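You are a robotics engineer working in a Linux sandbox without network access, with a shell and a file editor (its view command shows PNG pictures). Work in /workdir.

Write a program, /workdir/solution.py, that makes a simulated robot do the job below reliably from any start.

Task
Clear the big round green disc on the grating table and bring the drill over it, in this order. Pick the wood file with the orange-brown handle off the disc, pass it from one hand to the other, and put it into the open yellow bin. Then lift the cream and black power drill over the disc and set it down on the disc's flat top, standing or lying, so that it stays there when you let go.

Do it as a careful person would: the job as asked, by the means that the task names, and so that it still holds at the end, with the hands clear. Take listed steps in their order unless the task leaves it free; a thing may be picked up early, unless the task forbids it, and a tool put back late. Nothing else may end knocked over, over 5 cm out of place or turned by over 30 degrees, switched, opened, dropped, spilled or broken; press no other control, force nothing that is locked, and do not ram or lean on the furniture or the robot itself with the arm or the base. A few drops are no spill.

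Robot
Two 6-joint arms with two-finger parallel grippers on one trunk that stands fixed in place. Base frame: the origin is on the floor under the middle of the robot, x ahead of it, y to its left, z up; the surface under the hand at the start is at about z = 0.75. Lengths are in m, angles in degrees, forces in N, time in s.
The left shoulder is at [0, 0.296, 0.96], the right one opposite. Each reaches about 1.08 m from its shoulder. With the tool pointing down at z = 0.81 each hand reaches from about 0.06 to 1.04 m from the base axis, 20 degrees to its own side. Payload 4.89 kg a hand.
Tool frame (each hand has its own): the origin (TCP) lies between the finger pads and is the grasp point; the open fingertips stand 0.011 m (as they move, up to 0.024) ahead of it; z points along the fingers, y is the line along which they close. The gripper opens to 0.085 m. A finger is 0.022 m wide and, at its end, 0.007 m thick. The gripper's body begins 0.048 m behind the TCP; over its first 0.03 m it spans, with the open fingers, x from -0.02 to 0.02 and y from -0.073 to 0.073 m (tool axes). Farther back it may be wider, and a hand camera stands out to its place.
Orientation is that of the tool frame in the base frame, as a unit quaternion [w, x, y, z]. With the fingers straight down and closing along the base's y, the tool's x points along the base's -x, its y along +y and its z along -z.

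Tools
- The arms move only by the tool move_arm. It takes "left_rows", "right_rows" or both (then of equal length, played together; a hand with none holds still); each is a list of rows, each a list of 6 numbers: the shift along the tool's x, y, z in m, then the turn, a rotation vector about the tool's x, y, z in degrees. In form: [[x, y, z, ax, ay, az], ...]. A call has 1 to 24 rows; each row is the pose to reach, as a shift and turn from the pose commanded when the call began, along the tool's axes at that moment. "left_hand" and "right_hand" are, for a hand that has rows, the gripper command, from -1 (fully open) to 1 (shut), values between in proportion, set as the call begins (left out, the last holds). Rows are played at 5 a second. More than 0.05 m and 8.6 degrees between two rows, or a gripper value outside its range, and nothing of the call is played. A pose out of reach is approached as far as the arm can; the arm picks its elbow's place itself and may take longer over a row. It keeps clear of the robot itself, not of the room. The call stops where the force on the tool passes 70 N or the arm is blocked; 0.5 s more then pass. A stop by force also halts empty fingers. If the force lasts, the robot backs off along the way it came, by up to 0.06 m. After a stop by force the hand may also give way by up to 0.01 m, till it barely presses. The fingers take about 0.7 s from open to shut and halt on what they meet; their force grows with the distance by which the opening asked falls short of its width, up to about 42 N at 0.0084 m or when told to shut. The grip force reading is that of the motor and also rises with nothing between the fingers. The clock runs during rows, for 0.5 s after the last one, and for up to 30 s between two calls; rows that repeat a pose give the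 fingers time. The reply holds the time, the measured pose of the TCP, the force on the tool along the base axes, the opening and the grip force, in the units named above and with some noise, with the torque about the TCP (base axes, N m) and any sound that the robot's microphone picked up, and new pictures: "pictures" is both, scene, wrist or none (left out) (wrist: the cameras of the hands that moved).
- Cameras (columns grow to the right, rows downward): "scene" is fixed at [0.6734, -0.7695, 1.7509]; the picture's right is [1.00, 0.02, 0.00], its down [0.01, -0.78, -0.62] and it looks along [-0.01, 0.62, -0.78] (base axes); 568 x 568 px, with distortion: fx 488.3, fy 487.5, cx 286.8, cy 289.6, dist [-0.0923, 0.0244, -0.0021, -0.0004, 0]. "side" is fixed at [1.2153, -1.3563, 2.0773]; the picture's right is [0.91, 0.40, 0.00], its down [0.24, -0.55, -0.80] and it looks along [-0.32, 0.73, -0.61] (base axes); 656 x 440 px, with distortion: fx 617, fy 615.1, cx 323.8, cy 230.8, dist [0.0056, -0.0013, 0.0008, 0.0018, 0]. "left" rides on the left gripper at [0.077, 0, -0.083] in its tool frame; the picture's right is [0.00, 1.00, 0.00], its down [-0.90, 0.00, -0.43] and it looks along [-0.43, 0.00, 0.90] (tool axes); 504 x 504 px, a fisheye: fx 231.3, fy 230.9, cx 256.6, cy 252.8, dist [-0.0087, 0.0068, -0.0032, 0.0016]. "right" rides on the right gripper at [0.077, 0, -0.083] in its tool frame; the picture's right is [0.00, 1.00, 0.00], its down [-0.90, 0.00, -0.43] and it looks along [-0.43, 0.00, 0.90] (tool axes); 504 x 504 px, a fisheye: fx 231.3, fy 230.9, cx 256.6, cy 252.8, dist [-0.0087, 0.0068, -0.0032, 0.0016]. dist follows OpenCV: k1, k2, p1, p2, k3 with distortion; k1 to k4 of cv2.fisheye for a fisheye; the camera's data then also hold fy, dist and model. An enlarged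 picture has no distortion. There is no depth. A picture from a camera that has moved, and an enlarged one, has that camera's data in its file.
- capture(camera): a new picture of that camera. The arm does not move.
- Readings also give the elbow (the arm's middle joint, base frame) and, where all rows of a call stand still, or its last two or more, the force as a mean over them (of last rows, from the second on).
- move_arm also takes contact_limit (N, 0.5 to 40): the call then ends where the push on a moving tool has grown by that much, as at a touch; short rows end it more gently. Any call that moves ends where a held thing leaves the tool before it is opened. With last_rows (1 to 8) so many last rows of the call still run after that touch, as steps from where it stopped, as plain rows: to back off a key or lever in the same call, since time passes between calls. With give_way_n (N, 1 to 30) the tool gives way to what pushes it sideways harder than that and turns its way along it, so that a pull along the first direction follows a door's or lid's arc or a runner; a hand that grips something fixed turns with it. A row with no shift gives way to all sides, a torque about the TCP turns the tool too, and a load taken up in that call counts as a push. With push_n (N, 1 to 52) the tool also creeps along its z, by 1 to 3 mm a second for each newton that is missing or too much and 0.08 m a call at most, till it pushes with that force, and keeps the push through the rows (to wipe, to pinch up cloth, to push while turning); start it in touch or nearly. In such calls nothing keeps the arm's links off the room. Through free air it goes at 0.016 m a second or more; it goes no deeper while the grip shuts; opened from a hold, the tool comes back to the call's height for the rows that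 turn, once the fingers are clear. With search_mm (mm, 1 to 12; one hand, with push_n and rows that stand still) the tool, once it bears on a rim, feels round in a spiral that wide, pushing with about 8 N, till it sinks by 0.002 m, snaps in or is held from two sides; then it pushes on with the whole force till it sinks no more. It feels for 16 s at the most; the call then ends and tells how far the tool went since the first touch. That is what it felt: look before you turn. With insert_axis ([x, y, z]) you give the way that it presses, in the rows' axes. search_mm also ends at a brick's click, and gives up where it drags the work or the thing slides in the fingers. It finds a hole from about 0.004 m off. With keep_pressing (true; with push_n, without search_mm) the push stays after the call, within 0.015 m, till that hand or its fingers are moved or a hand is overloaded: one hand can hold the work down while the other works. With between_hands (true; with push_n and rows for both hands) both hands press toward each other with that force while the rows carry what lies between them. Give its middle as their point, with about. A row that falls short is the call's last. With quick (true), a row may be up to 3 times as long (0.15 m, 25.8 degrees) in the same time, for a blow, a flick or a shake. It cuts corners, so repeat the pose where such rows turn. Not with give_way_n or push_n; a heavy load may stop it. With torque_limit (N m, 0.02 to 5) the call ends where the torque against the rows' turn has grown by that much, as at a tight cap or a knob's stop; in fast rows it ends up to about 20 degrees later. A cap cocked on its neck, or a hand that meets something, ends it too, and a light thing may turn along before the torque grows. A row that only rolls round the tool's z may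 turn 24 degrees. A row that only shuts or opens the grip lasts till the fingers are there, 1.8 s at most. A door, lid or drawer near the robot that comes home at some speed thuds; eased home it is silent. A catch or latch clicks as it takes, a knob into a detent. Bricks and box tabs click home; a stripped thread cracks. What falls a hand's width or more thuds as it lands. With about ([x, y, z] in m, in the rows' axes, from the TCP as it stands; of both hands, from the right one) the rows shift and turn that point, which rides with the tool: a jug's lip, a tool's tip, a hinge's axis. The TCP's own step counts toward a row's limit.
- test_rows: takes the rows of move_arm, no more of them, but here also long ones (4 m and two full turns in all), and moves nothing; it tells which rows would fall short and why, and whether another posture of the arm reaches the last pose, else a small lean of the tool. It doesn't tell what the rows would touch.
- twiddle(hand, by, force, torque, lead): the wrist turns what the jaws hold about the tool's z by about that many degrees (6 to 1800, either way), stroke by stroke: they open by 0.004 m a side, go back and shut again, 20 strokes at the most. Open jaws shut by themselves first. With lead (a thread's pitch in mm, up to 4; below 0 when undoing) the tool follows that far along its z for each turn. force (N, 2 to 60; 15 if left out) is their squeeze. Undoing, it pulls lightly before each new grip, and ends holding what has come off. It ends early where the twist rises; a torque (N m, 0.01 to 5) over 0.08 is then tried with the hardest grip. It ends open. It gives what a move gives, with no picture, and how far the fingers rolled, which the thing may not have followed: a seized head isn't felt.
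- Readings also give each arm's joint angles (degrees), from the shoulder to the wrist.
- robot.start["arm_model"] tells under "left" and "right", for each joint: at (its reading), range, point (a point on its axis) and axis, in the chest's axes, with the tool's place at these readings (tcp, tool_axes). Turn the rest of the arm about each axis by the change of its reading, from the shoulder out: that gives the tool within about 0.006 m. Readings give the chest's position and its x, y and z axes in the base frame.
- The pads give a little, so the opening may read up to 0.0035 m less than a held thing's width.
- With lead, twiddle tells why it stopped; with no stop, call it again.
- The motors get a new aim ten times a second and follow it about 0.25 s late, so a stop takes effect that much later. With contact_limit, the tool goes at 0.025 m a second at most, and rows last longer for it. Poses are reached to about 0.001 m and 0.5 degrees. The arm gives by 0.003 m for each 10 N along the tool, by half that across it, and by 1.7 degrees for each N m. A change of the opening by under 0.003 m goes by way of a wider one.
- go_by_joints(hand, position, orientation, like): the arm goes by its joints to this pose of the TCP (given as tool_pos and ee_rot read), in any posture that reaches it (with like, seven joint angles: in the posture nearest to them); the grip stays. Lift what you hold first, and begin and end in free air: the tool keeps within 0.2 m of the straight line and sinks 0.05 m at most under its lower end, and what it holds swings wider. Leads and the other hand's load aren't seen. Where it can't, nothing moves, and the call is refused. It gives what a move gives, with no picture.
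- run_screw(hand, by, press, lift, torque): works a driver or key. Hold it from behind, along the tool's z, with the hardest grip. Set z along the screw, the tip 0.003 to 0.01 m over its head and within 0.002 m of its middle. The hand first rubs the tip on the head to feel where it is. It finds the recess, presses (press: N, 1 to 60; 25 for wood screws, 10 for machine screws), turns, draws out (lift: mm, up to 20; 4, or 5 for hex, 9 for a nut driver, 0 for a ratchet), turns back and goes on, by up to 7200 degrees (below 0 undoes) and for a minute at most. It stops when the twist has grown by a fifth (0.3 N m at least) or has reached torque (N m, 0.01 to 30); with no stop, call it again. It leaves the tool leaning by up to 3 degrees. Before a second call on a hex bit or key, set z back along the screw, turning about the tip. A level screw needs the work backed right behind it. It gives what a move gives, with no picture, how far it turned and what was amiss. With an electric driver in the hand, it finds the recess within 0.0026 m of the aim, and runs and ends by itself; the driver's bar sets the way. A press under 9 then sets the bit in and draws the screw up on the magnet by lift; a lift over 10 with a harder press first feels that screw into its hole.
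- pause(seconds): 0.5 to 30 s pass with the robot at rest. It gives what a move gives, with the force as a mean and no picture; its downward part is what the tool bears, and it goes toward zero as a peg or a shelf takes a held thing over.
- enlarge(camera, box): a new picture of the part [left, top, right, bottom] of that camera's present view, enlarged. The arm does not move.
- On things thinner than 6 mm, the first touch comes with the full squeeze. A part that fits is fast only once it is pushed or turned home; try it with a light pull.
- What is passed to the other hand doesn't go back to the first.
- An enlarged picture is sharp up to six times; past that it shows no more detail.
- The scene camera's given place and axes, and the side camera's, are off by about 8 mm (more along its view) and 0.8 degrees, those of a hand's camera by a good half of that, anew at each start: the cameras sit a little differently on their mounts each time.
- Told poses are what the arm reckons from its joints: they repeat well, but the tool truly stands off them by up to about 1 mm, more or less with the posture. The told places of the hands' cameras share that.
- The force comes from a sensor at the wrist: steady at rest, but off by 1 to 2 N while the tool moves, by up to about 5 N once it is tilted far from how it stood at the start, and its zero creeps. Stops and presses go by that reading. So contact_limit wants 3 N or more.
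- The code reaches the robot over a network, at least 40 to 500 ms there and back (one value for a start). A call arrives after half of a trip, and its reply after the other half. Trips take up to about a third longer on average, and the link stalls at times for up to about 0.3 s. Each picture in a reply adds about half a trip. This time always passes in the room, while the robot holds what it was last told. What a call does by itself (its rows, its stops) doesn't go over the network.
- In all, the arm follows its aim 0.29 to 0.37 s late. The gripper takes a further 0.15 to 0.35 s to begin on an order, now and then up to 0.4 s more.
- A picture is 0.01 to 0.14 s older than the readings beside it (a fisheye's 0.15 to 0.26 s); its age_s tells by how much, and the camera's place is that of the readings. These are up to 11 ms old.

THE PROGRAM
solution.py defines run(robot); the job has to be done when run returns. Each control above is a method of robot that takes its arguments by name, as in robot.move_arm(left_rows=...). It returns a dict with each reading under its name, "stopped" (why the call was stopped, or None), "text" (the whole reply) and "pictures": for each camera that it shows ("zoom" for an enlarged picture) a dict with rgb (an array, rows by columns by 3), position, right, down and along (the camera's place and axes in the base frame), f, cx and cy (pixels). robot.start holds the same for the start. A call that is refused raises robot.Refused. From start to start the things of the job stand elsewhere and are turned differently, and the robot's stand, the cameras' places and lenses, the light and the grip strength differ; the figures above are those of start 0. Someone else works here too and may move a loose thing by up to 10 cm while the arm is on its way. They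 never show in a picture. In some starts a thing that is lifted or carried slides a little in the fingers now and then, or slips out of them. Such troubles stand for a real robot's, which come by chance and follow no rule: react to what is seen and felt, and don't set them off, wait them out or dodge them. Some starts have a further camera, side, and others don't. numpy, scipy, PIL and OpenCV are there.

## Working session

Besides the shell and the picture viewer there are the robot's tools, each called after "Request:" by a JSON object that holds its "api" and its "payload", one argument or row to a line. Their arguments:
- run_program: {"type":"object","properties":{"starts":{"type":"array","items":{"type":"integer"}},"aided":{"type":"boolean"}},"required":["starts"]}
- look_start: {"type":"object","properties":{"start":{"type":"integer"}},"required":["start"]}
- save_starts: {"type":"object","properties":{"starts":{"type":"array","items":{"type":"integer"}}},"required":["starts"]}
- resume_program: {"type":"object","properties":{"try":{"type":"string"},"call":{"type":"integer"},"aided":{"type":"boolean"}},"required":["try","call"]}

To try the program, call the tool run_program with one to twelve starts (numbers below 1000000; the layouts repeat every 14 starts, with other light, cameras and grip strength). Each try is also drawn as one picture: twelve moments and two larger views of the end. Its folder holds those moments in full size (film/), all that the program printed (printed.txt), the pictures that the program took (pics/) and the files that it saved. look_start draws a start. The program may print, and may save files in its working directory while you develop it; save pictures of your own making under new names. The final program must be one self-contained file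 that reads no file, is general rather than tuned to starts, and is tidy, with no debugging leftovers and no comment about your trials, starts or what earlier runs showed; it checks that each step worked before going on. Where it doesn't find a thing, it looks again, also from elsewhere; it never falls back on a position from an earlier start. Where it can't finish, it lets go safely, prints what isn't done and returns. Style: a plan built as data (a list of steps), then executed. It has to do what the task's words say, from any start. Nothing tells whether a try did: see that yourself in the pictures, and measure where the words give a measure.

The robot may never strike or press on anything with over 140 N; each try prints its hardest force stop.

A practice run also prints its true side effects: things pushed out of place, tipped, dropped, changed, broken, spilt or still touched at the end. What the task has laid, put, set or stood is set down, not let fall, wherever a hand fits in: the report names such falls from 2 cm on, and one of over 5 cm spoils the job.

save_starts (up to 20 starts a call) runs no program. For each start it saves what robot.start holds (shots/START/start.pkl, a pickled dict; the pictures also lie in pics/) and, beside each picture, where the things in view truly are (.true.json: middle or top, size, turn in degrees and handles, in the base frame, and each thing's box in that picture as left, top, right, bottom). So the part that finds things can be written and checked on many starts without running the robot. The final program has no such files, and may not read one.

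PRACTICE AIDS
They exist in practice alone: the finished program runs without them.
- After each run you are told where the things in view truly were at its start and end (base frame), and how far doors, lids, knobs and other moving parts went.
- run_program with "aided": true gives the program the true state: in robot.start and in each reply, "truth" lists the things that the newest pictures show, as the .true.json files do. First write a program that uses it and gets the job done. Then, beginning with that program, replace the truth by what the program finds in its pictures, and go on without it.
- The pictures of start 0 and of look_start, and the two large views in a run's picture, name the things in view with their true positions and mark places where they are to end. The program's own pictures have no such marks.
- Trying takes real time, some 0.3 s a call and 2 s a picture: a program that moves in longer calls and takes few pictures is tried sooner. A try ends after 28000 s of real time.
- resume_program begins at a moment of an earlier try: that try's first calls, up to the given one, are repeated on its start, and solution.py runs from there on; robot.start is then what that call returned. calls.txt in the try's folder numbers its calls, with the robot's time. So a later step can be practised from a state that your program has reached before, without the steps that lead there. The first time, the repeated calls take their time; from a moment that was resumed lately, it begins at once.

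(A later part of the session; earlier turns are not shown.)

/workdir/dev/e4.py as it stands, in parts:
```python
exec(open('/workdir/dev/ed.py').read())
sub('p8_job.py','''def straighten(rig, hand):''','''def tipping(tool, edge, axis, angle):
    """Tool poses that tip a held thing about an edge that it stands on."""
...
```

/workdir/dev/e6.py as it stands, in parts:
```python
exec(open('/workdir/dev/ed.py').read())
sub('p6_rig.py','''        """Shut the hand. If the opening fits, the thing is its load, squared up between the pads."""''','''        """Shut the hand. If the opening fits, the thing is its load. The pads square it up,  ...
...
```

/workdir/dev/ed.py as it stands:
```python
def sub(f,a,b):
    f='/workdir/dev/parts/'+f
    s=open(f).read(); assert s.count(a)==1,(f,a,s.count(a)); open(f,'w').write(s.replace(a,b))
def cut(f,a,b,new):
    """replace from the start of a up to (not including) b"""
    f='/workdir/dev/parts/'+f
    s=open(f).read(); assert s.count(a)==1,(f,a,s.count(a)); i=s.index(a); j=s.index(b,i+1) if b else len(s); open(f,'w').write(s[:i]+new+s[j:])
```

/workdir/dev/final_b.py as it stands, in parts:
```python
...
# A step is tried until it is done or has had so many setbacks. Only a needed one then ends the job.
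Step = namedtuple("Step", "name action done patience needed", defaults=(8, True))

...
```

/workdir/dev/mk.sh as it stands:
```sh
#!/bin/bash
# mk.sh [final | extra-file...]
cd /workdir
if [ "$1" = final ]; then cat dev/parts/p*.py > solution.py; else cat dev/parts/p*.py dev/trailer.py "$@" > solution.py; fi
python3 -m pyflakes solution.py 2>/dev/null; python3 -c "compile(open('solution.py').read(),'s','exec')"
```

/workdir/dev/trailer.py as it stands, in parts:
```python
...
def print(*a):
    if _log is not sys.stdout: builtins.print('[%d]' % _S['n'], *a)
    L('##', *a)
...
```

View /tmp/v.png

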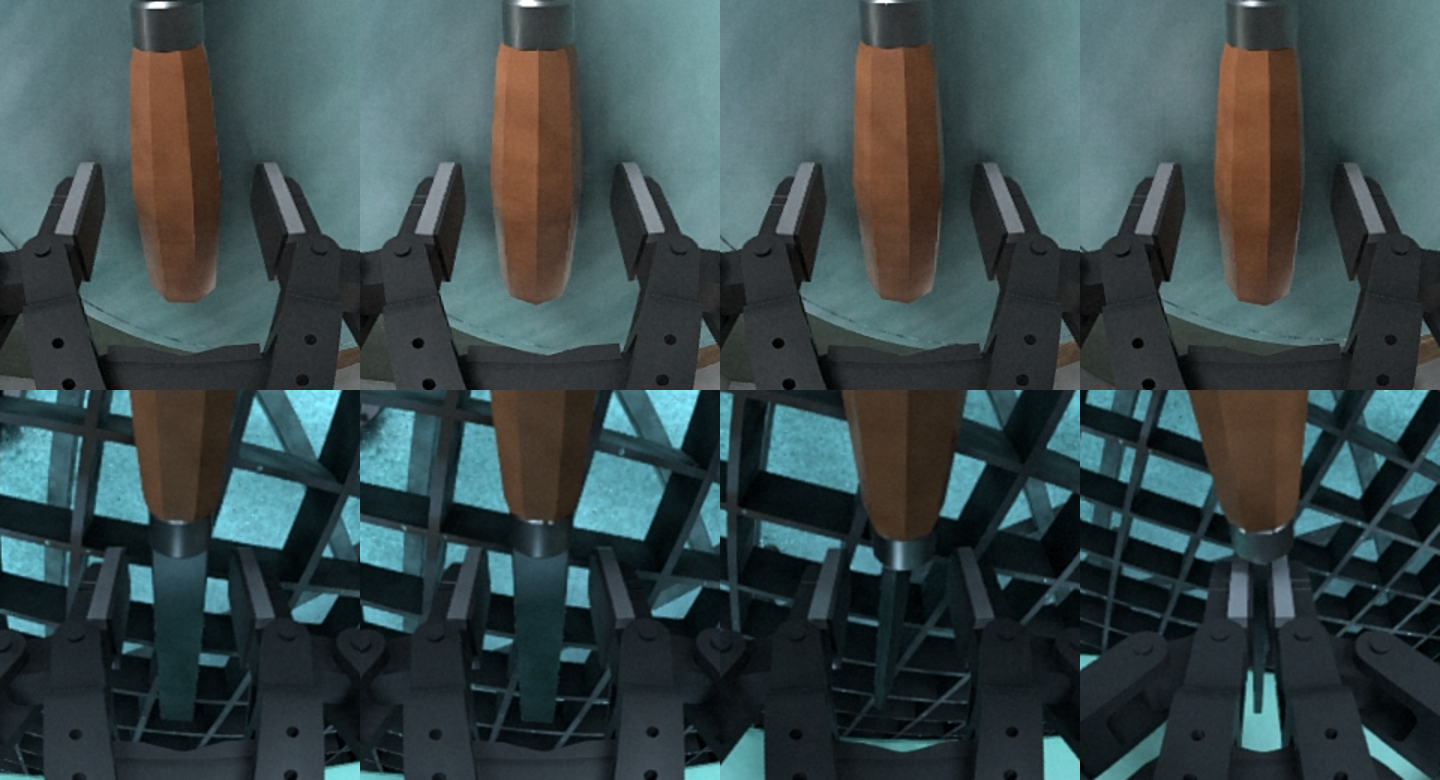

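```bash
cd /workdir; python3 - <<'E'
exec(open('/workdir/dev/ed.py').read())
sub('p8_job.py','defaults=(8, True)','defaults=(14, True)')
E
dev/mk.sh final; python3 - <<'E'
import ast,re
src=open('/workdir/solution.py').read(); t=ast.parse(src)
names=set()
for n in ast.walk(t):
    if isinstance(n,(ast.FunctionDef,ast.ClassDef)): names.add(n.name)
    elif isinstance(n,ast.Name) and isinstance(n.ctx,ast.Store): names.add(n.id)
    elif isinstance(n,ast.Attribute) and isinstance(n.ctx,ast.Store): names.add(n.attr)
    elif isinstance(n,ast.alias): names.add((n.asname or n.name))
    elif isinstance(n,ast.arg): names.add(n.arg)
print('used once:',[x for x in names if len(re.findall(r'\b'+re.escape(x)+r'\b',src))<2])
for f in ast.walk(t):
    if isinstance(f,ast.FunctionDef):
        st={n.id for n in ast.walk(f) if isinstance(n,ast.Name) and isinstance(n.ctx,ast.Store)}|{a.arg for a in f.args.args}
        ld={n.id for n in ast.walk(f) if isinstance(n,ast.Name) and isinstance(n.ctx,ast.Load)}
        if st-ld-{'_','self'}: print(f.name,st-ld-{'_','self'})
E
awk 'length>120' solution.py; diff solution.py dev/final_b.py; cp solution.py dev/final_c.py; python3 dev/mock.py 0
```

```text
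used once: ['TIGHT', 'run']
1713c1713
< Step = namedtuple("Step", "name action done patience needed", defaults=(14, True))
---
> Step = namedtuple("Step", "name action done patience needed", defaults=(8, True))
[0 0] STEP find the disc
[4 4]   ok cpu 0.3 disc [ 0.712 -0.408  0.997]
[4 4] STEP check the cameras
[6 7]  offset [0. 0. 0.]
[9 13]  offset [0. 0. 0.]
[13 22]   ok cpu 0.6
[13 22] STEP find the bin, the file and the drill
[17 24]  likely bin 4 [('0.90/1.00', [0.598, 0.239, 0.8], -24), ('0.90/1.00', [0.598, 0.239, 0.8], -24), ('0.90/1.00', [0.598, 0.239, 0.8], -24)]
[19 27]  likely bin 1 [('0.90/1.00', [0.598, 0.239, 0.8], -24)]
[23 29]  likely drill 4 [('0.90/1.00', [0.866, 0.058, 0.87], 180), ('0.90/1.00', [0.866, 0.058, 0.87], 180), ('0.90/1.00', [0.866, 0.058, 0.87], 180)]
[25 33]  likely drill 1 [('0.90/1.00', [0.866, 0.058, 0.87], 180)]
[28 43]  two sides ['0.90', '0.90'] 1.00 [0.888, 0.058, 0.75] [0.0, 0.0, 180.0]
[32 45]  likely file 4 [('0.90/1.00', [0.855, -0.323, 1.01], 89), ('0.90/1.00', [0.855, -0.323, 1.01], 89), ('0.90/1.00', [0.855, -0.323, 1.01], 89)]
[34 49]  likely file 1 [('0.90/1.00', [0.855, -0.323, 1.01], 89)]
[34 49]   ok cpu 1.7
[34 49] STEP pick up the file
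[36 53]  recheck file agr 0.90 shown 1.00 moved 0.0 [0.8529, -0.4525, 1.011] [0.0, 0.4, 89.0]
[39 59]  recheck file agr 0.90 shown 1.00 moved 0.0 [0.8529, -0.4525, 1.011] [0.0, 0.4, 89.0]
[40 59]   >> ['stopped changed by as much as was asked'] [([0, 0, np.float64(1.6811313026170671)], 0.055)]
[42 63]  recheck file agr 0.90 shown 1.00 moved 0.0 [0.8529, -0.4525, 1.011] [0.0, 0.4, 89.0]
[44 67]   ok cpu 0.5
[44 67] STEP pass the file
[48 77]  hold right file agr 0.90 [-0.05, -0.0, 0.0111] [-180.0, -0.4, -0.0] w 0.029
[56 91]  hold left file agr 0.90 [0.1352, 0.0076, -0.0038] [-90.4, -5.0, -175.9] w 0.005
[56 91]   ok cpu 1.0
[56 91] STEP put the file into the bin
[61 107]  recheck bin agr 0.90 shown 1.00 moved 0.0 [0.598, 0.239, 0.75] [0.0, 0.0, -24.0]
[61 107]  detector 0.90 moved 0.0
[63 110]  recheck bin agr 0.90 shown 1.00 moved 0.0 [0.598, 0.239, 0.75] [0.0, 0.0, -24.0]
[70 129]  recheck bin agr 0.90 shown 1.00 moved 0.0 [0.598, 0.239, 0.75] [0.0, 0.0, -24.0]
[71 129]  recheck file agr 0.90 shown 1.00 moved 15.5 [0.6091, 0.1196, 0.7853] [92.5, 4.1, 93.9]
[71 129]   ok cpu 0.7
[71 129] STEP set the drill on the disc
[75 140]  recheck drill agr 0.90 shown 1.00 moved 0.0 [0.888, 0.058, 0.75] [0.0, 0.0, 180.0]
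[77 144]  recheck drill agr 0.90 shown 1.00 moved 0.0 [0.888, 0.058, 0.75] [0.0, 0.0, 180.0]
[79 147]  recheck drill agr 0.90 shown 1.00 moved 0.0 [0.888, 0.058, 0.75] [0.0, 0.0, 180.0]
[84 159]   >> ['stopped changed by as much as was asked'] [([0, 0, np.float64(-13.375000000002286)], 0.058)]
[88 170]  hold right drill agr 0.90 [-0.05, 0.0, 0.2011] [-180.0, 25.0, -180.0] w 0.058
[92 177]  recheck drill agr 0.90 shown 1.00 moved 0.0 [0.7276, -0.4236, 0.997] [-0.0, 0.0, 135.0]
[92 177]   ok cpu 2.0
[92 177] STEP take the hands away
[96 191]   ok cpu 0.4
[96 191] ## Done: the file is in the bin and the drill is on the disc.
0 t191 cpu7 calls96 pics41  ease18@82 disc-3@89 arm14@51 file8@67 bin2@64 drill12@78 ['rel file 9', 'rel drill -5'] []
```

Request:
{"api": "run_program", "payload": {
  "starts": [224,225,226,227,228,229,230,231,232,233,234,235]
}}

```text
start 224: the program ran to its end; ended at 232 s after 102 calls; force stops 0; side effects: none; picture: runs/032_start224/film.png
truly, at the start (base frame, m): wood file middle [0.855, -0.33, 1.012], turned 89.0 degrees; parts bin middle [0.598, 0.239, 0.812], turned -24.0 degrees; power drill middle [0.888, 0.058, 0.888], turned 180.0 degrees; green disc top top [0.714, -0.406, 0.997], turned 0.0 degrees
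truly, at the end (base frame, m): wood file middle [0.601, 0.242, 0.767], turned 93.0 degrees; parts bin middle [0.598, 0.239, 0.812], turned -24.0 degrees; power drill middle [0.717, -0.42, 1.136], turned 135.0 degrees; green disc top top [0.714, -0.406, 0.997], turned 0.0 degrees; drill chuck middle [0.629, -0.332, 1.195], turned to -0.0 degrees (shut 0.0, open 360.0); drill torque collar middle [0.655, -0.359, 1.195], turned to 240.0 degrees (shut 0.0, open 240.0); drill speed switch middle [0.705, -0.409, 1.229], slid to 0.0 (shut 0.0, open 0.012); drill direction switch middle [0.706, -0.417, 1.163], slid to 0.005 (shut -0.005, open 0.005); drill trigger middle [0.695, -0.398, 1.145], slid to -0.0 (shut 0.0, open 0.009); battery release button middle [0.662, -0.365, 1.034], turned to -0.0 degrees (shut 0.0, open 12.0); drill battery middle [0.704, -0.407, 1.023], turned 135.0 degrees
truly, parts that move: drill chuck turns from 0 (shut) to 360 (open) degrees: 0 at the start, 0 to 0 on the way, -0 at the end; drill torque collar turns from 0 (shut) to 240 (open) degrees: 240 at the start, 240 to 240 on the way, 240 at the end; drill speed switch slides from 0 (shut) to 12 (open) mm: 0 at the start, 0 to 0 on the way, 0 at the end; drill trigger slides from 0 (shut) to 9 (open) mm: -0 at the start, -0 to -0 on the way, -0 at the end; drill direction switch slides from -5 (shut) to 5 (open) mm: 5 at the start, 5 to 5 on the way, 5 at the end; battery release button turns from 0 (shut) to 12 (open) degrees: -0 at the start, -0 to -0 on the way, -0 at the end
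Done: the file is in the bin and the drill is on the disc.

start 225: the program ran to its end; ended at 227 s after 100 calls; force stops 0; side effects: none; picture: runs/032_start225/film.png
truly, at the start (base frame, m): wood file middle [0.716, -0.386, 1.012], turned 123.0 degrees; parts bin middle [0.644, 0.217, 0.812], turned -179.0 degrees; power drill middle [0.938, 0.058, 0.888], turned 180.0 degrees; green disc top top [0.764, -0.406, 0.997], turned 0.0 degrees
truly, at the end (base frame, m): wood file middle [0.644, 0.217, 0.768], turned -60.0 degrees; parts bin middle [0.644, 0.217, 0.812], turned -179.0 degrees; power drill middle [0.775, -0.428, 1.136], turned 135.0 degrees; green disc top top [0.764, -0.406, 0.997], turned 0.0 degrees; drill chuck middle [0.687, -0.34, 1.195], turned to -0.0 degrees (shut 0.0, open 360.0); drill torque collar middle [0.714, -0.366, 1.195], turned to 240.0 degrees (shut 0.0, open 240.0); drill speed switch middle [0.764, -0.417, 1.229], slid to 0.0 (shut 0.0, open 0.012); drill trigger middle [0.753, -0.406, 1.145], slid to -0.0 (shut 0.0, open 0.009); drill direction switch middle [0.764, -0.425, 1.163], slid to 0.005 (shut -0.005, open 0.005); battery release button middle [0.72, -0.373, 1.034], turned to -0.0 degrees (shut 0.0, open 12.0); drill battery middle [0.762, -0.415, 1.023], turned 135.0 degrees
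truly, parts that move: drill chuck turns from 0 (shut) to 360 (open) degrees: 0 at the start, 0 to 0 on the way, -0 at the end; drill torque collar turns from 0 (shut) to 240 (open) degrees: 240 at the start, 240 to 240 on the way, 240 at the end; drill speed switch slides from 0 (shut) to 12 (open) mm: 0 at the start, 0 to 0 on the way, 0 at the end; drill trigger slides from 0 (shut) to 9 (open) mm: -0 at the start, -0 to -0 on the way, -0 at the end; drill direction switch slides from -5 (shut) to 5 (open) mm: 5 at the start, 5 to 5 on the way, 5 at the end; battery release button turns from 0 (shut) to 12 (open) degrees: -0 at the start, -0 to -0 on the way, -0 at the end
Done: the file is in the bin and the drill is on the disc.

start 226: the program ran to its end; ended at 253 s after 101 calls; force stops 0; side effects: none; picture: runs/032_start226/film.png
truly, at the start (base frame, m): wood file middle [0.575, -0.309, 1.012], turned 70.0 degrees; parts bin middle [0.578, 0.063, 0.812], turned 64.0 degrees; power drill middle [0.888, 0.058, 0.888], turned 180.0 degrees; green disc top top [0.714, -0.406, 0.997], turned 0.0 degrees
truly, at the end (base frame, m): wood file middle [0.599, 0.094, 0.792], turned 164.0 degrees; parts bin middle [0.578, 0.065, 0.812], turned 65.0 degrees; power drill middle [0.726, -0.423, 1.136], turned 134.0 degrees; green disc top top [0.714, -0.406, 0.997], turned 0.0 degrees; drill chuck middle [0.639, -0.333, 1.195], turned to -0.0 degrees (shut 0.0, open 360.0); drill torque collar middle [0.666, -0.36, 1.195], turned to 240.0 degrees (shut 0.0, open 240.0); drill speed switch middle [0.715, -0.411, 1.229], slid to 0.0 (shut 0.0, open 0.012); drill direction switch middle [0.716, -0.419, 1.163], slid to 0.005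 (shut -0.005, open 0.005); drill trigger middle [0.704, -0.4, 1.145], slid to -0.0 (shut 0.0, open 0.009); battery release button middle [0.672, -0.367, 1.034], turned to -0.0 degrees (shut 0.0, open 12.0); drill battery middle [0.714, -0.41, 1.023], turned 134.0 degrees
truly, parts that move: drill chuck turns from 0 (shut) to 360 (open) degrees: 0 at the start, 0 to 0 on the way, -0 at the end; drill torque collar turns from 0 (shut) to 240 (open) degrees: 240 at the start, 240 to 240 on the way, 240 at the end; drill speed switch slides from 0 (shut) to 12 (open) mm: 0 at the start, 0 to 0 on the way, 0 at the end; drill trigger slides from 0 (shut) to 9 (open) mm: -0 at the start, -0 to -0 on the way, -0 at the end; drill direction switch slides from -5 (shut) to 5 (open) mm: 5 at the start, 5 to 5 on the way, 5 at the end; battery release button turns from 0 (shut) to 12 (open) degrees: -0 at the start, -0 to -0 on the way, -0 at the end
Setback in 'put the file into the bin': the file slipped out of the left hand
Done: the file is in the bin and the drill is on the disc.

start 227: the program ran to its end; ended at 404 s after 169 calls; force stops 0; side effects: none; picture: runs/032_start227/film.png
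truly, at the start (base frame, m): wood file middle [0.625, -0.285, 1.012], turned 75.0 degrees; parts bin middle [0.845, 0.272, 0.812], turned 111.0 degrees; power drill middle [0.888, 0.058, 0.888], turned 180.0 degrees; green disc top top [0.714, -0.406, 0.997], turned 0.0 degrees
truly, at the end (base frame, m): wood file middle [0.843, 0.268, 0.764], turned -128.0 degrees; parts bin middle [0.842, 0.27, 0.812], turned 112.0 degrees; power drill middle [0.677, -0.401, 1.136], turned 135.0 degrees; green disc top top [0.714, -0.406, 0.997], turned 0.0 degrees; drill chuck middle [0.59, -0.312, 1.195], turned to 0.0 degrees (shut 0.0, open 360.0); drill torque collar middle [0.616, -0.339, 1.195], turned to 240.0 degrees (shut 0.0, open 240.0); drill speed switch middle [0.666, -0.389, 1.229], slid to 0.0 (shut 0.0, open 0.012); drill direction switch middle [0.667, -0.397, 1.163], slid to 0.005 (shut -0.005, open 0.005); drill trigger middle [0.655, -0.378, 1.145], slid to -0.0 (shut 0.0, open 0.009); battery release button middle [0.623, -0.345, 1.034], turned to -0.0 degrees (shut 0.0, open 12.0); drill battery middle [0.665, -0.388, 1.023], turned 135.0 degrees
truly, parts that move: drill chuck turns from 0 (shut) to 360 (open) degrees: 0 at the start, 0 to 0 on the way, 0 at the end; drill torque collar turns from 0 (shut) to 240 (open) degrees: 240 at the start, 240 to 240 on the way, 240 at the end; drill speed switch slides from 0 (shut) to 12 (open) mm: 0 at the start, 0 to 0 on the way, 0 at the end; drill trigger slides from 0 (shut) to 9 (open) mm: -0 at the start, -0 to -0 on the way, -0 at the end; drill direction switch slides from -5 (shut) to 5 (open) mm: 5 at the start, 5 to 5 on the way, 5 at the end; battery release button turns from 0 (shut)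 to 12 (open) degrees: -0 at the start, -0 to -0 on the way, -0 at the end
Setback in 'put the file into the bin': there is no way to bring the file into the bin
Setback in 'pick up the file': the file slipped out of the left hand
Setback in 'put the file into the bin': the file slipped out of the left hand
Done: the file is in the bin and the drill is on the disc.

start 228: the program ran to its end; ended at 237 s after 100 calls; force stops 0; side effects: none; picture: runs/032_start228/film.png
truly, at the start (base frame, m): wood file middle [0.638, -0.351, 1.012], turned 172.0 degrees; parts bin middle [0.564, 0.249, 0.812], turned -175.0 degrees; power drill middle [0.888, 0.058, 0.888], turned 180.0 degrees; green disc top top [0.714, -0.406, 0.997], turned 0.0 degrees; drill chuck middle [0.763, 0.058, 0.948], turned to 0.0 degrees (shut 0.0, open 360.0); drill torque collar middle [0.801, 0.058, 0.948], turned to 240.0 degrees (shut 0.0, open 240.0)
truly, at the end (base frame, m): wood file middle [0.564, 0.245, 0.767], turned -112.0 degrees; parts bin middle [0.564, 0.249, 0.812], turned -175.0 degrees; power drill middle [0.713, -0.421, 1.136], turned 134.0 degrees; drill chuck middle [0.626, -0.332, 1.195], turned to -0.0 degrees (shut 0.0, open 360.0); drill torque collar middle [0.652, -0.359, 1.195], turned to 240.0 degrees (shut 0.0, open 240.0); drill speed switch middle [0.702, -0.41, 1.229], slid to 0.0 (shut 0.0, open 0.012); drill direction switch middle [0.702, -0.418, 1.163], slid to 0.005 (shut -0.005, open 0.005); drill trigger middle [0.691, -0.399, 1.145], slid to -0.0 (shut 0.0, open 0.009); battery release button middle [0.659, -0.365, 1.034], turned to -0.0 degrees (shut 0.0, open 12.0); drill battery middle [0.7, -0.408, 1.023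], turned 134.0 degrees
truly, parts that move: drill chuck turns from 0 (shut) to 360 (open) degrees: 0 at the start, 0 to 0 on the way, -0 at the end; drill torque collar turns from 0 (shut) to 240 (open) degrees: 240 at the start, 240 to 240 on the way, 240 at the end; drill speed switch slides from 0 (shut) to 12 (open) mm: 0 at the start, 0 to 0 on the way, 0 at the end; drill trigger slides from 0 (shut) to 9 (open) mm: -0 at the start, -0 to -0 on the way, -0 at the end; drill direction switch slides from -5 (shut) to 5 (open) mm: 5 at the start, 5 to 5 on the way, 5 at the end; battery release button turns from 0 (shut) to 12 (open) degrees: -0 at the start, -0 to -0 on the way, -0 at the end
Done: the file is in the bin and the drill is on the disc.

start 229: the program ran to its end; ended at 320 s after 126 calls; force stops 0; side effects: none; picture: runs/032_start229/film.png
truly, at the start (base frame, m): wood file middle [0.701, -0.372, 1.012], turned 141.0 degrees; parts bin middle [0.738, 0.128, 0.812], turned -16.0 degrees; power drill middle [0.938, 0.108, 0.888], turned 180.0 degrees; green disc top top [0.764, -0.356, 0.997], turned 0.0 degrees; drill chuck middle [0.813, 0.108, 0.948], turned to 0.0 degrees (shut 0.0, open 360.0)
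truly, at the end (base frame, m): wood file middle [0.782, 0.108, 0.796], turned 74.0 degrees; parts bin middle [0.738, 0.129, 0.812], turned -16.0 degrees; power drill middle [0.782, -0.368, 1.136], turned 150.0 degrees; green disc top top [0.764, -0.356, 0.997], turned 0.0 degrees; drill chuck middle [0.674, -0.307, 1.195], turned to 0.0 degrees (shut 0.0, open 360.0); drill torque collar middle [0.706, -0.325, 1.195], turned to 240.0 degrees (shut 0.0, open 240.0); drill speed switch middle [0.768, -0.36, 1.229], slid to 0.0 (shut 0.0, open 0.012); drill trigger middle [0.754, -0.353, 1.145], slid to -0.0 (shut 0.0, open 0.009); drill direction switch middle [0.771, -0.368, 1.163], slid to 0.005 (shut -0.005, open 0.005); battery release button middle [0.714, -0.33, 1.034], turned to -0.0 degrees (shut 0.0, open 12.0); drill battery middle [0.766, -0.359, 1.023], turned 150.0 degrees
truly, parts that move: drill chuck turns from 0 (shut) to 360 (open) degrees: 0 at the start, 0 to 0 on the way, 0 at the end; drill torque collar turns from 0 (shut) to 240 (open) degrees: 240 at the start, 240 to 240 on the way, 240 at the end; drill speed switch slides from 0 (shut) to 12 (open) mm: 0 at the start, 0 to 0 on the way, 0 at the end; drill trigger slides from 0 (shut) to 9 (open) mm: -0 at the start, -0 to -0 on the way, -0 at the end; drill direction switch slides from -5 (shut) to 5 (open) mm: 5 at the start, 5 to 5 on the way, 5 at the end; battery release button turns from 0 (shut) to 12 (open) degrees: -0 at the start, -0 to -0 on the way, -0 at the end
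Setback in 'put the file into the bin': the file slipped out of the left hand
Done: the file is in the bin and the drill is on the disc.

start 230: the program ran to its end; ended at 249 s after 95 calls; force stops 0; side effects: none; picture: runs/032_start230/film.png
truly, at the start (base frame, m): wood file middle [0.814, -0.579, 1.012], turned -97.0 degrees; parts bin middle [0.744, 0.23, 0.812], turned 159.0 degrees; power drill middle [0.938, 0.008, 0.888], turned 180.0 degrees; green disc top top [0.764, -0.456, 0.997], turned 0.0 degrees; drill chuck middle [0.813, 0.008, 0.948], turned to 0.0 degrees (shut 0.0, open 360.0)
truly, at the end (base frame, m): wood file middle [0.738, 0.225, 0.767], turned -83.0 degrees; parts bin middle [0.743, 0.23, 0.812], turned 159.0 degrees; power drill middle [0.779, -0.472, 1.136], turned 135.0 degrees; green disc top top [0.764, -0.456, 0.997], turned 0.0 degrees; drill chuck middle [0.692, -0.384, 1.195], turned to 0.0 degrees (shut 0.0, open 360.0); drill torque collar middle [0.718, -0.41, 1.195], turned to 240.0 degrees (shut 0.0, open 240.0); drill speed switch middle [0.768, -0.461, 1.229], slid to 0.0 (shut 0.0, open 0.012); drill trigger middle [0.757, -0.45, 1.145], slid to -0.0 (shut 0.0, open 0.009); drill direction switch middle [0.769, -0.468, 1.163], slid to 0.005 (shut -0.005, open 0.005); battery release button middle [0.725, -0.417, 1.034], turned to -0.0 degrees (shut 0.0, open 12.0); drill battery middle [0.767, -0.459, 1.023], turned 135.0 degrees
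truly, parts that move: drill chuck turns from 0 (shut) to 360 (open) degrees: 0 at the start, 0 to 0 on the way, 0 at the end; drill torque collar turns from 0 (shut) to 240 (open) degrees: 240 at the start, 240 to 240 on the way, 240 at the end; drill speed switch slides from 0 (shut) to 12 (open) mm: 0 at the start, 0 to 0 on the way, 0 at the end; drill trigger slides from 0 (shut) to 9 (open) mm: -0 at the start, -0 to -0 on the way, -0 at the end; drill direction switch slides from -5 (shut) to 5 (open) mm: 5 at the start, 5 to 5 on the way, 5 at the end; battery release button turns from 0 (shut) to 12 (open) degrees: -0 at the start, -0 to -0 on the way, -0 at the end
Done: the file is in the bin and the drill is on the disc.

start 231: the program ran to its end; ended at 247 s after 99 calls; force stops 0; side effects: none; picture: runs/032_start231/film.png
truly, at the start (base frame, m): wood file middle [0.85, -0.334, 1.012], turned 83.0 degrees; parts bin middle [0.69, 0.39, 0.812], turned -120.0 degrees; power drill middle [0.938, 0.108, 0.888], turned 180.0 degrees; green disc top top [0.764, -0.356, 0.997], turned 0.0 degrees
truly, at the end (base frame, m): wood file middle [0.694, 0.386, 0.767], turned -3.0 degrees; parts bin middle [0.69, 0.39, 0.812], turned -120.0 degrees; power drill middle [0.773, -0.377, 1.136], turned 134.0 degrees; drill chuck middle [0.686, -0.288, 1.195], turned to -0.0 degrees (shut 0.0, open 360.0); drill torque collar middle [0.713, -0.315, 1.195], turned to 240.0 degrees (shut 0.0, open 240.0); drill speed switch middle [0.762, -0.366, 1.229], slid to 0.0 (shut 0.0, open 0.012); drill direction switch middle [0.763, -0.373, 1.163], slid to 0.005 (shut -0.005, open 0.005); drill trigger middle [0.751, -0.355, 1.145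], slid to -0.0 (shut 0.0, open 0.009); battery release button middle [0.719, -0.322, 1.034], turned to -0.0 degrees (shut 0.0, open 12.0); drill battery middle [0.761, -0.364, 1.023], turned 134.0 degrees
truly, parts that move: drill chuck turns from 0 (shut) to 360 (open) degrees: 0 at the start, 0 to 0 on the way, -0 at the end; drill torque collar turns from 0 (shut) to 240 (open) degrees: 240 at the start, 240 to 240 on the way, 240 at the end; drill speed switch slides from 0 (shut) to 12 (open) mm: 0 at the start, 0 to 0 on the way, 0 at the end; drill trigger slides from 0 (shut) to 9 (open) mm: -0 at the start, -0 to -0 on the way, -0 at the end; drill direction switch slides from -5 (shut) to 5 (open) mm: 5 at the start, 5 to 5 on the way, 5 at the end; battery release button turns from 0 (shut) to 12 (open) degrees: -0 at the start, -0 to -0 on the way, -0 at the end
Done: the file is in the bin and the drill is on the disc.

start 232: the program ran to its end; ended at 677 s after 255 calls; force stops 0; side effects: none; picture: runs/032_start232/film.png
truly, at the start (base frame, m): wood file middle [0.836, -0.489, 1.012], turned -159.0 degrees; parts bin middle [0.805, 0.214, 0.812], turned 120.0 degrees; power drill middle [0.938, 0.008, 0.888], turned 180.0 degrees; green disc top top [0.764, -0.456, 0.997], turned 0.0 degrees
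truly, at the end (base frame, m): wood file middle [0.55, -0.488, 1.009], turned -165.0 degrees; parts bin middle [0.805, 0.214, 0.812], turned 120.0 degrees; power drill middle [0.938, 0.008, 0.888], turned 180.0 degrees; green disc top top [0.764, -0.456, 0.997], turned 0.0 degrees
truly, parts that move: drill chuck turns from 0 (shut) to 360 (open) degrees: 0 at the start, 0 to 0 on the way, 0 at the end; drill torque collar turns from 0 (shut) to 240 (open) degrees: 240 at the start, 240 to 240 on the way, 240 at the end; drill speed switch slides from 0 (shut) to 12 (open) mm: 0 at the start, 0 to 0 on the way, 0 at the end; drill direction switch slides from -5 (shut) to 5 (open) mm: 5 at the start, 5 to 5 on the way, 5 at the end; drill trigger slides from 0 (shut) to 9 (open) mm: -0 at the start, -0 to -0 on the way, -0 at the end; battery release button turns from 0 (shut) to 12 (open) degrees: -0 at the start, -0 to -0 on the way, -0 at the end
Setback in 'pick up the file': the right hand missed the file
Setback in 'pass the file': the left hand missed the file
Setback in 'pass the file': the left hand missed the file
Setback in 'pass the file': the left hand missed the file
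Setback in 'pass the file': the left hand missed the file
Setback in 'pass the file': the left hand missed the file
Setback in 'pass the file': the left hand missed the file
Setback in 'pass the file': the left hand missed the file
Setback in 'pass the file': the left hand missed the file
Setback in 'pass the file': the left hand missed the file
Setback in 'pass the file': the left hand missed the file
Setback in 'pass the file': the left hand missed the file
Setback in 'pass the file': the left hand missed the file
Setback in 'pass the file': the left hand missed the file
Setback in 'pass the file': the left hand missed the file
Not done: pass the file; put the file into the bin; set the drill on the disc; take the hands away

start 233: the program ran to its end; ended at 243 s after 99 calls; force stops 0; side effects: none; picture: runs/032_start233/film.png
truly, at the start (base frame, m): wood file middle [0.799, -0.48, 1.012], turned -3.0 degrees; parts bin middle [0.569, 0.338, 0.812], turned -86.0 degrees; power drill middle [0.888, 0.058, 0.888], turned 180.0 degrees; green disc top top [0.714, -0.406, 0.997], turned 0.0 degrees; round green disc middle [0.715, -0.406, 0.888], turned 0.0 degrees
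truly, at the end (base frame, m): wood file middle [0.571, 0.339, 0.767], turned 31.0 degrees; parts bin middle [0.569, 0.338, 0.812], turned -86.0 degrees; power drill middle [0.73, -0.436, 1.136], turned 135.0 degrees; green disc top top [0.714, -0.406, 0.997], turned 0.0 degrees; drill chuck middle [0.643, -0.347, 1.195], turned to -0.0 degrees (shut 0.0, open 360.0); drill torque collar middle [0.669, -0.374, 1.195], turned to 240.0 degrees (shut 0.0, open 240.0); drill speed switch middle [0.719, -0.424, 1.229], slid to 0.0 (shut 0.0, open 0.012); drill trigger middle [0.708, -0.413, 1.145], slid to -0.0 (shut 0.0, open 0.009); drill direction switch middle [0.72, -0.432, 1.163], slid to 0.005 (shut -0.005, open 0.005); battery release button middle [0.676, -0.38, 1.034], turned to -0.0 degrees (shut 0.0, open 12.0); drill battery middle [0.718, -0.423, 1.023], turned 135.0 degrees
truly, parts that move: drill chuck turns from 0 (shut) to 360 (open) degrees: 0 at the start, 0 to 0 on the way, -0 at the end; drill torque collar turns from 0 (shut) to 240 (open) degrees: 240 at the start, 240 to 240 on the way, 240 at the end; drill speed switch slides from 0 (shut) to 12 (open) mm: 0 at the start, 0 to 0 on the way, 0 at the end; drill trigger slides from 0 (shut) to 9 (open) mm: -0 at the start, -0 to -0 on the way, -0 at the end; drill direction switch slides from -5 (shut) to 5 (open) mm: 5 at the start, 5 to 5 on the way, 5 at the end; battery release button turns from 0 (shut) to 12 (open) degrees: -0 at the start, -0 to -0 on the way, -0 at the end
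Done: the file is in the bin and the drill is on the disc.

start 234: the program ran to its end; ended at 241 s after 100 calls; force stops 0; side effects: none; picture: runs/032_start234/film.png
truly, at the start (base frame, m): wood file middle [0.614, -0.538, 1.011], turned -156.0 degrees; parts bin middle [0.519, 0.191, 0.812], turned -133.0 degrees; power drill middle [0.888, 0.058, 0.888], turned 180.0 degrees; green disc top top [0.714, -0.406, 0.997], turned 0.0 degrees; drill chuck middle [0.763, 0.058, 0.948], turned to 0.0 degrees (shut 0.0, open 360.0); drill torque collar middle [0.801, 0.058, 0.948], turned to 240.0 degrees (shut 0.0, open 240.0)
truly, at the end (base frame, m): wood file middle [0.524, 0.198, 0.767], turned -10.0 degrees; parts bin middle [0.519, 0.191, 0.812], turned -133.0 degrees; power drill middle [0.722, -0.425, 1.136], turned 135.0 degrees; green disc top top [0.714, -0.406, 0.997], turned 0.0 degrees; drill chuck middle [0.634, -0.337, 1.195], turned to 0.0 degrees (shut 0.0, open 360.0); drill torque collar middle [0.661, -0.364, 1.195], turned to 240.0 degrees (shut 0.0, open 240.0); drill speed switch middle [0.711, -0.414, 1.229], slid to 0.0 (shut 0.0, open 0.012); drill direction switch middle [0.712, -0.422, 1.163], slid to 0.005 (shut -0.005, open 0.005); battery release button middle [0.667, -0.37, 1.034], turned to -0.0 degrees (shut 0.0, open 12.0); drill battery middle [0.709, -0.413, 1.023], turned 135.0 degrees
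truly, parts that move: drill chuck turns from 0 (shut) to 360 (open) degrees: 0 at the start, 0 to 0 on the way, 0 at the end; drill torque collar turns from 0 (shut) to 240 (open) degrees: 240 at the start, 240 to 240 on the way, 240 at the end; drill speed switch slides from 0 (shut) to 12 (open) mm: 0 at the start, 0 to 0 on the way, 0 at the end; drill trigger slides from 0 (shut) to 9 (open) mm: -0 at the start, -0 to -0 on the way, -0 at the end; drill direction switch slides from -5 (shut) to 5 (open) mm: 5 at the start, 5 to 5 on the way, 5 at the end; battery release button turns from 0 (shut) to 12 (open) degrees: -0 at the start, -0 to -0 on the way, -0 at the end
Done: the file is in the bin and the drill is on the disc.

start 235: the program ran to its end; ended at 231 s after 101 calls; force stops 0; side effects: none; picture: runs/032_start235/film.png
truly, at the start (base frame, m): wood file middle [0.742, -0.276, 1.012], turned -137.0 degrees; parts bin middle [0.649, 0.353, 0.812], turned 105.0 degrees; power drill middle [0.888, 0.058, 0.888], turned 180.0 degrees; green disc top top [0.714, -0.406, 0.997], turned 0.0 degrees
truly, at the end (base frame, m): wood file middle [0.649, 0.353, 0.763], turned -136.0 degrees; parts bin middle [0.649, 0.354, 0.812], turned 105.0 degrees; power drill middle [0.721, -0.411, 1.136], turned 135.0 degrees; green disc top top [0.714, -0.406, 0.997], turned 0.0 degrees; drill chuck middle [0.633, -0.323, 1.195], turned to -0.0 degrees (shut 0.0, open 360.0); drill torque collar middle [0.659, -0.349, 1.195], turned to 240.0 degrees (shut 0.0, open 240.0); drill speed switch middle [0.709, -0.399, 1.229], slid to 0.0 (shut 0.0, open 0.012); drill direction switch middle [0.71, -0.407, 1.163], slid to 0.005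 (shut -0.005, open 0.005); drill trigger middle [0.698, -0.389, 1.145], slid to -0.0 (shut 0.0, open 0.009); battery release button middle [0.666, -0.356, 1.034], turned to -0.0 degrees (shut 0.0, open 12.0); drill battery middle [0.708, -0.398, 1.023], turned 135.0 degrees
truly, parts that move: drill chuck turns from 0 (shut) to 360 (open) degrees: 0 at the start, 0 to 0 on the way, -0 at the end; drill torque collar turns from 0 (shut) to 240 (open) degrees: 240 at the start, 240 to 240 on the way, 240 at the end; drill speed switch slides from 0 (shut) to 12 (open) mm: 0 at the start, 0 to 0 on the way, 0 at the end; drill trigger slides from 0 (shut) to 9 (open) mm: -0 at the start, -0 to -0 on the way, -0 at the end; drill direction switch slides from -5 (shut) to 5 (open) mm: 5 at the start, 5 to 5 on the way, 5 at the end; battery release button turns from 0 (shut) to 12 (open) degrees: -0 at the start, -0 to -0 on the way, -0 at the end
Done: the file is in the bin and the drill is on the disc.
```

```bash
cd /workdir; ls runs | tail -30; ls runs/032_start232; cat runs/032_start232/printed.txt; cat runs/032_start232/calls.txt | head -100
```

```text
026_start96
027_start96
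028_start96
029_start96
030_start212
030_start213
030_start214
030_start215
030_start216
030_start217
030_start218
030_start219
030_start220
030_start221
030_start222
030_start223
031_start212
031_start219
032_start224
032_start225
032_start226
032_start227
032_start228
032_start229
032_start230
032_start231
032_start232
032_start233
032_start234
032_start235
calls.txt
film
film.png
pics
printed.txt
solution.py
Setback in 'pick up the file': the right hand missed the file
Setback in 'pass the file': the left hand missed the file
Setback in 'pass the file': the left hand missed the file
Setback in 'pass the file': the left hand missed the file
Setback in 'pass the file': the left hand missed the file
Setback in 'pass the file': the left hand missed the file
Setback in 'pass the file': the left hand missed the file
Setback in 'pass the file': the left hand missed the file
Setback in 'pass the file': the left hand missed the file
Setback in 'pass the file': the left hand missed the file
Setback in 'pass the file': the left hand missed the file
Setback in 'pass the file': the left hand missed the file
Setback in 'pass the file': the left hand missed the file
Setback in 'pass the file': the left hand missed the file
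Setback in 'pass the file': the left hand missed the file
Not done: pass the file; put the file into the bin; set the drill on the disc; take the hands away
1 0.2 s capture
2 0.7 s capture
3 4.1 s move_arm
4 4.3 s capture
5 7.2 s move_arm
6 7.4 s capture
7 9.8 s move_arm
8 10.0 s capture
9 13.8 s move_arm
10 18.4 s move_arm
11 18.6 s capture
12 18.9 s capture
13 19.3 s capture
14 19.6 s capture
15 19.9 s capture
16 20.3 s capture
17 26.9 s move_arm
18 27.1 s capture
19 28.2 s capture
20 28.6 s capture
21 28.9 s capture
22 29.2 s capture
23 40.4 s move_arm
24 40.6 s capture
25 48.0 s move_arm
26 48.2 s capture
27 49.6 s capture
28 50.0 s capture
29 50.3 s capture
30 50.6 s capture
31 59.3 s move_arm
32 59.5 s capture
33 63.9 s move_arm
34 64.1 s capture
35 66.9 s move_arm
36 70.3 s move_arm
37 70.5 s capture
38 73.4 s move_arm
39 75.8 s move_arm
40 78.6 s move_arm
41 78.8 s capture
42 84.5 s move_arm
43 84.7 s capture
44 91.8 s move_arm
45 96.0 s move_arm
46 96.2 s capture
47 99.0 s move_arm
48 102.4 s move_arm
49 102.6 s capture
50 105.2 s move_arm
51 106.9 s move_arm
52 107.1 s capture
53 109.9 s move_arm
54 112.1 s move_arm
55 117.2 s move_arm
56 121.7 s move_arm
57 121.9 s capture
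58 122.2 s capture
59 126.7 s move_arm
60 128.7 s move_arm
61 132.1 s move_arm
62 134.5 s move_arm
63 137.1 s move_arm
64 139.7 s move_arm
65 144.9 s move_arm
66 149.1 s move_arm
67 150.8 s move_arm
68 153.4 s move_arm
69 157.2 s move_arm
70 160.8 s move_arm
71 161.0 s capture
72 161.3 s capture
73 165.7 s move_arm
74 167.7 s move_arm
75 171.2 s move_arm
76 173.8 s move_arm
77 176.4 s move_arm
78 179.0 s move_arm
79 184.1 s move_arm
80 188.3 s move_arm
81 189.9 s move_arm
82 192.8 s move_arm
83 196.6 s move_arm
84 200.2 s move_arm
85 200.4 s capture
86 200.8 s capture
87 204.8 s move_arm
88 206.8 s move_arm
89 210.2 s move_arm
90 212.8 s move_arm
91 215.4 s move_arm
92 218.1 s move_arm
93 223.2 s move_arm
94 227.4 s move_arm
95 229.0 s move_arm
96 231.8 s move_arm
97 235.6 s move_arm
98 239.2 s move_arm
99 239.4 s capture
100 239.8 s capture
```

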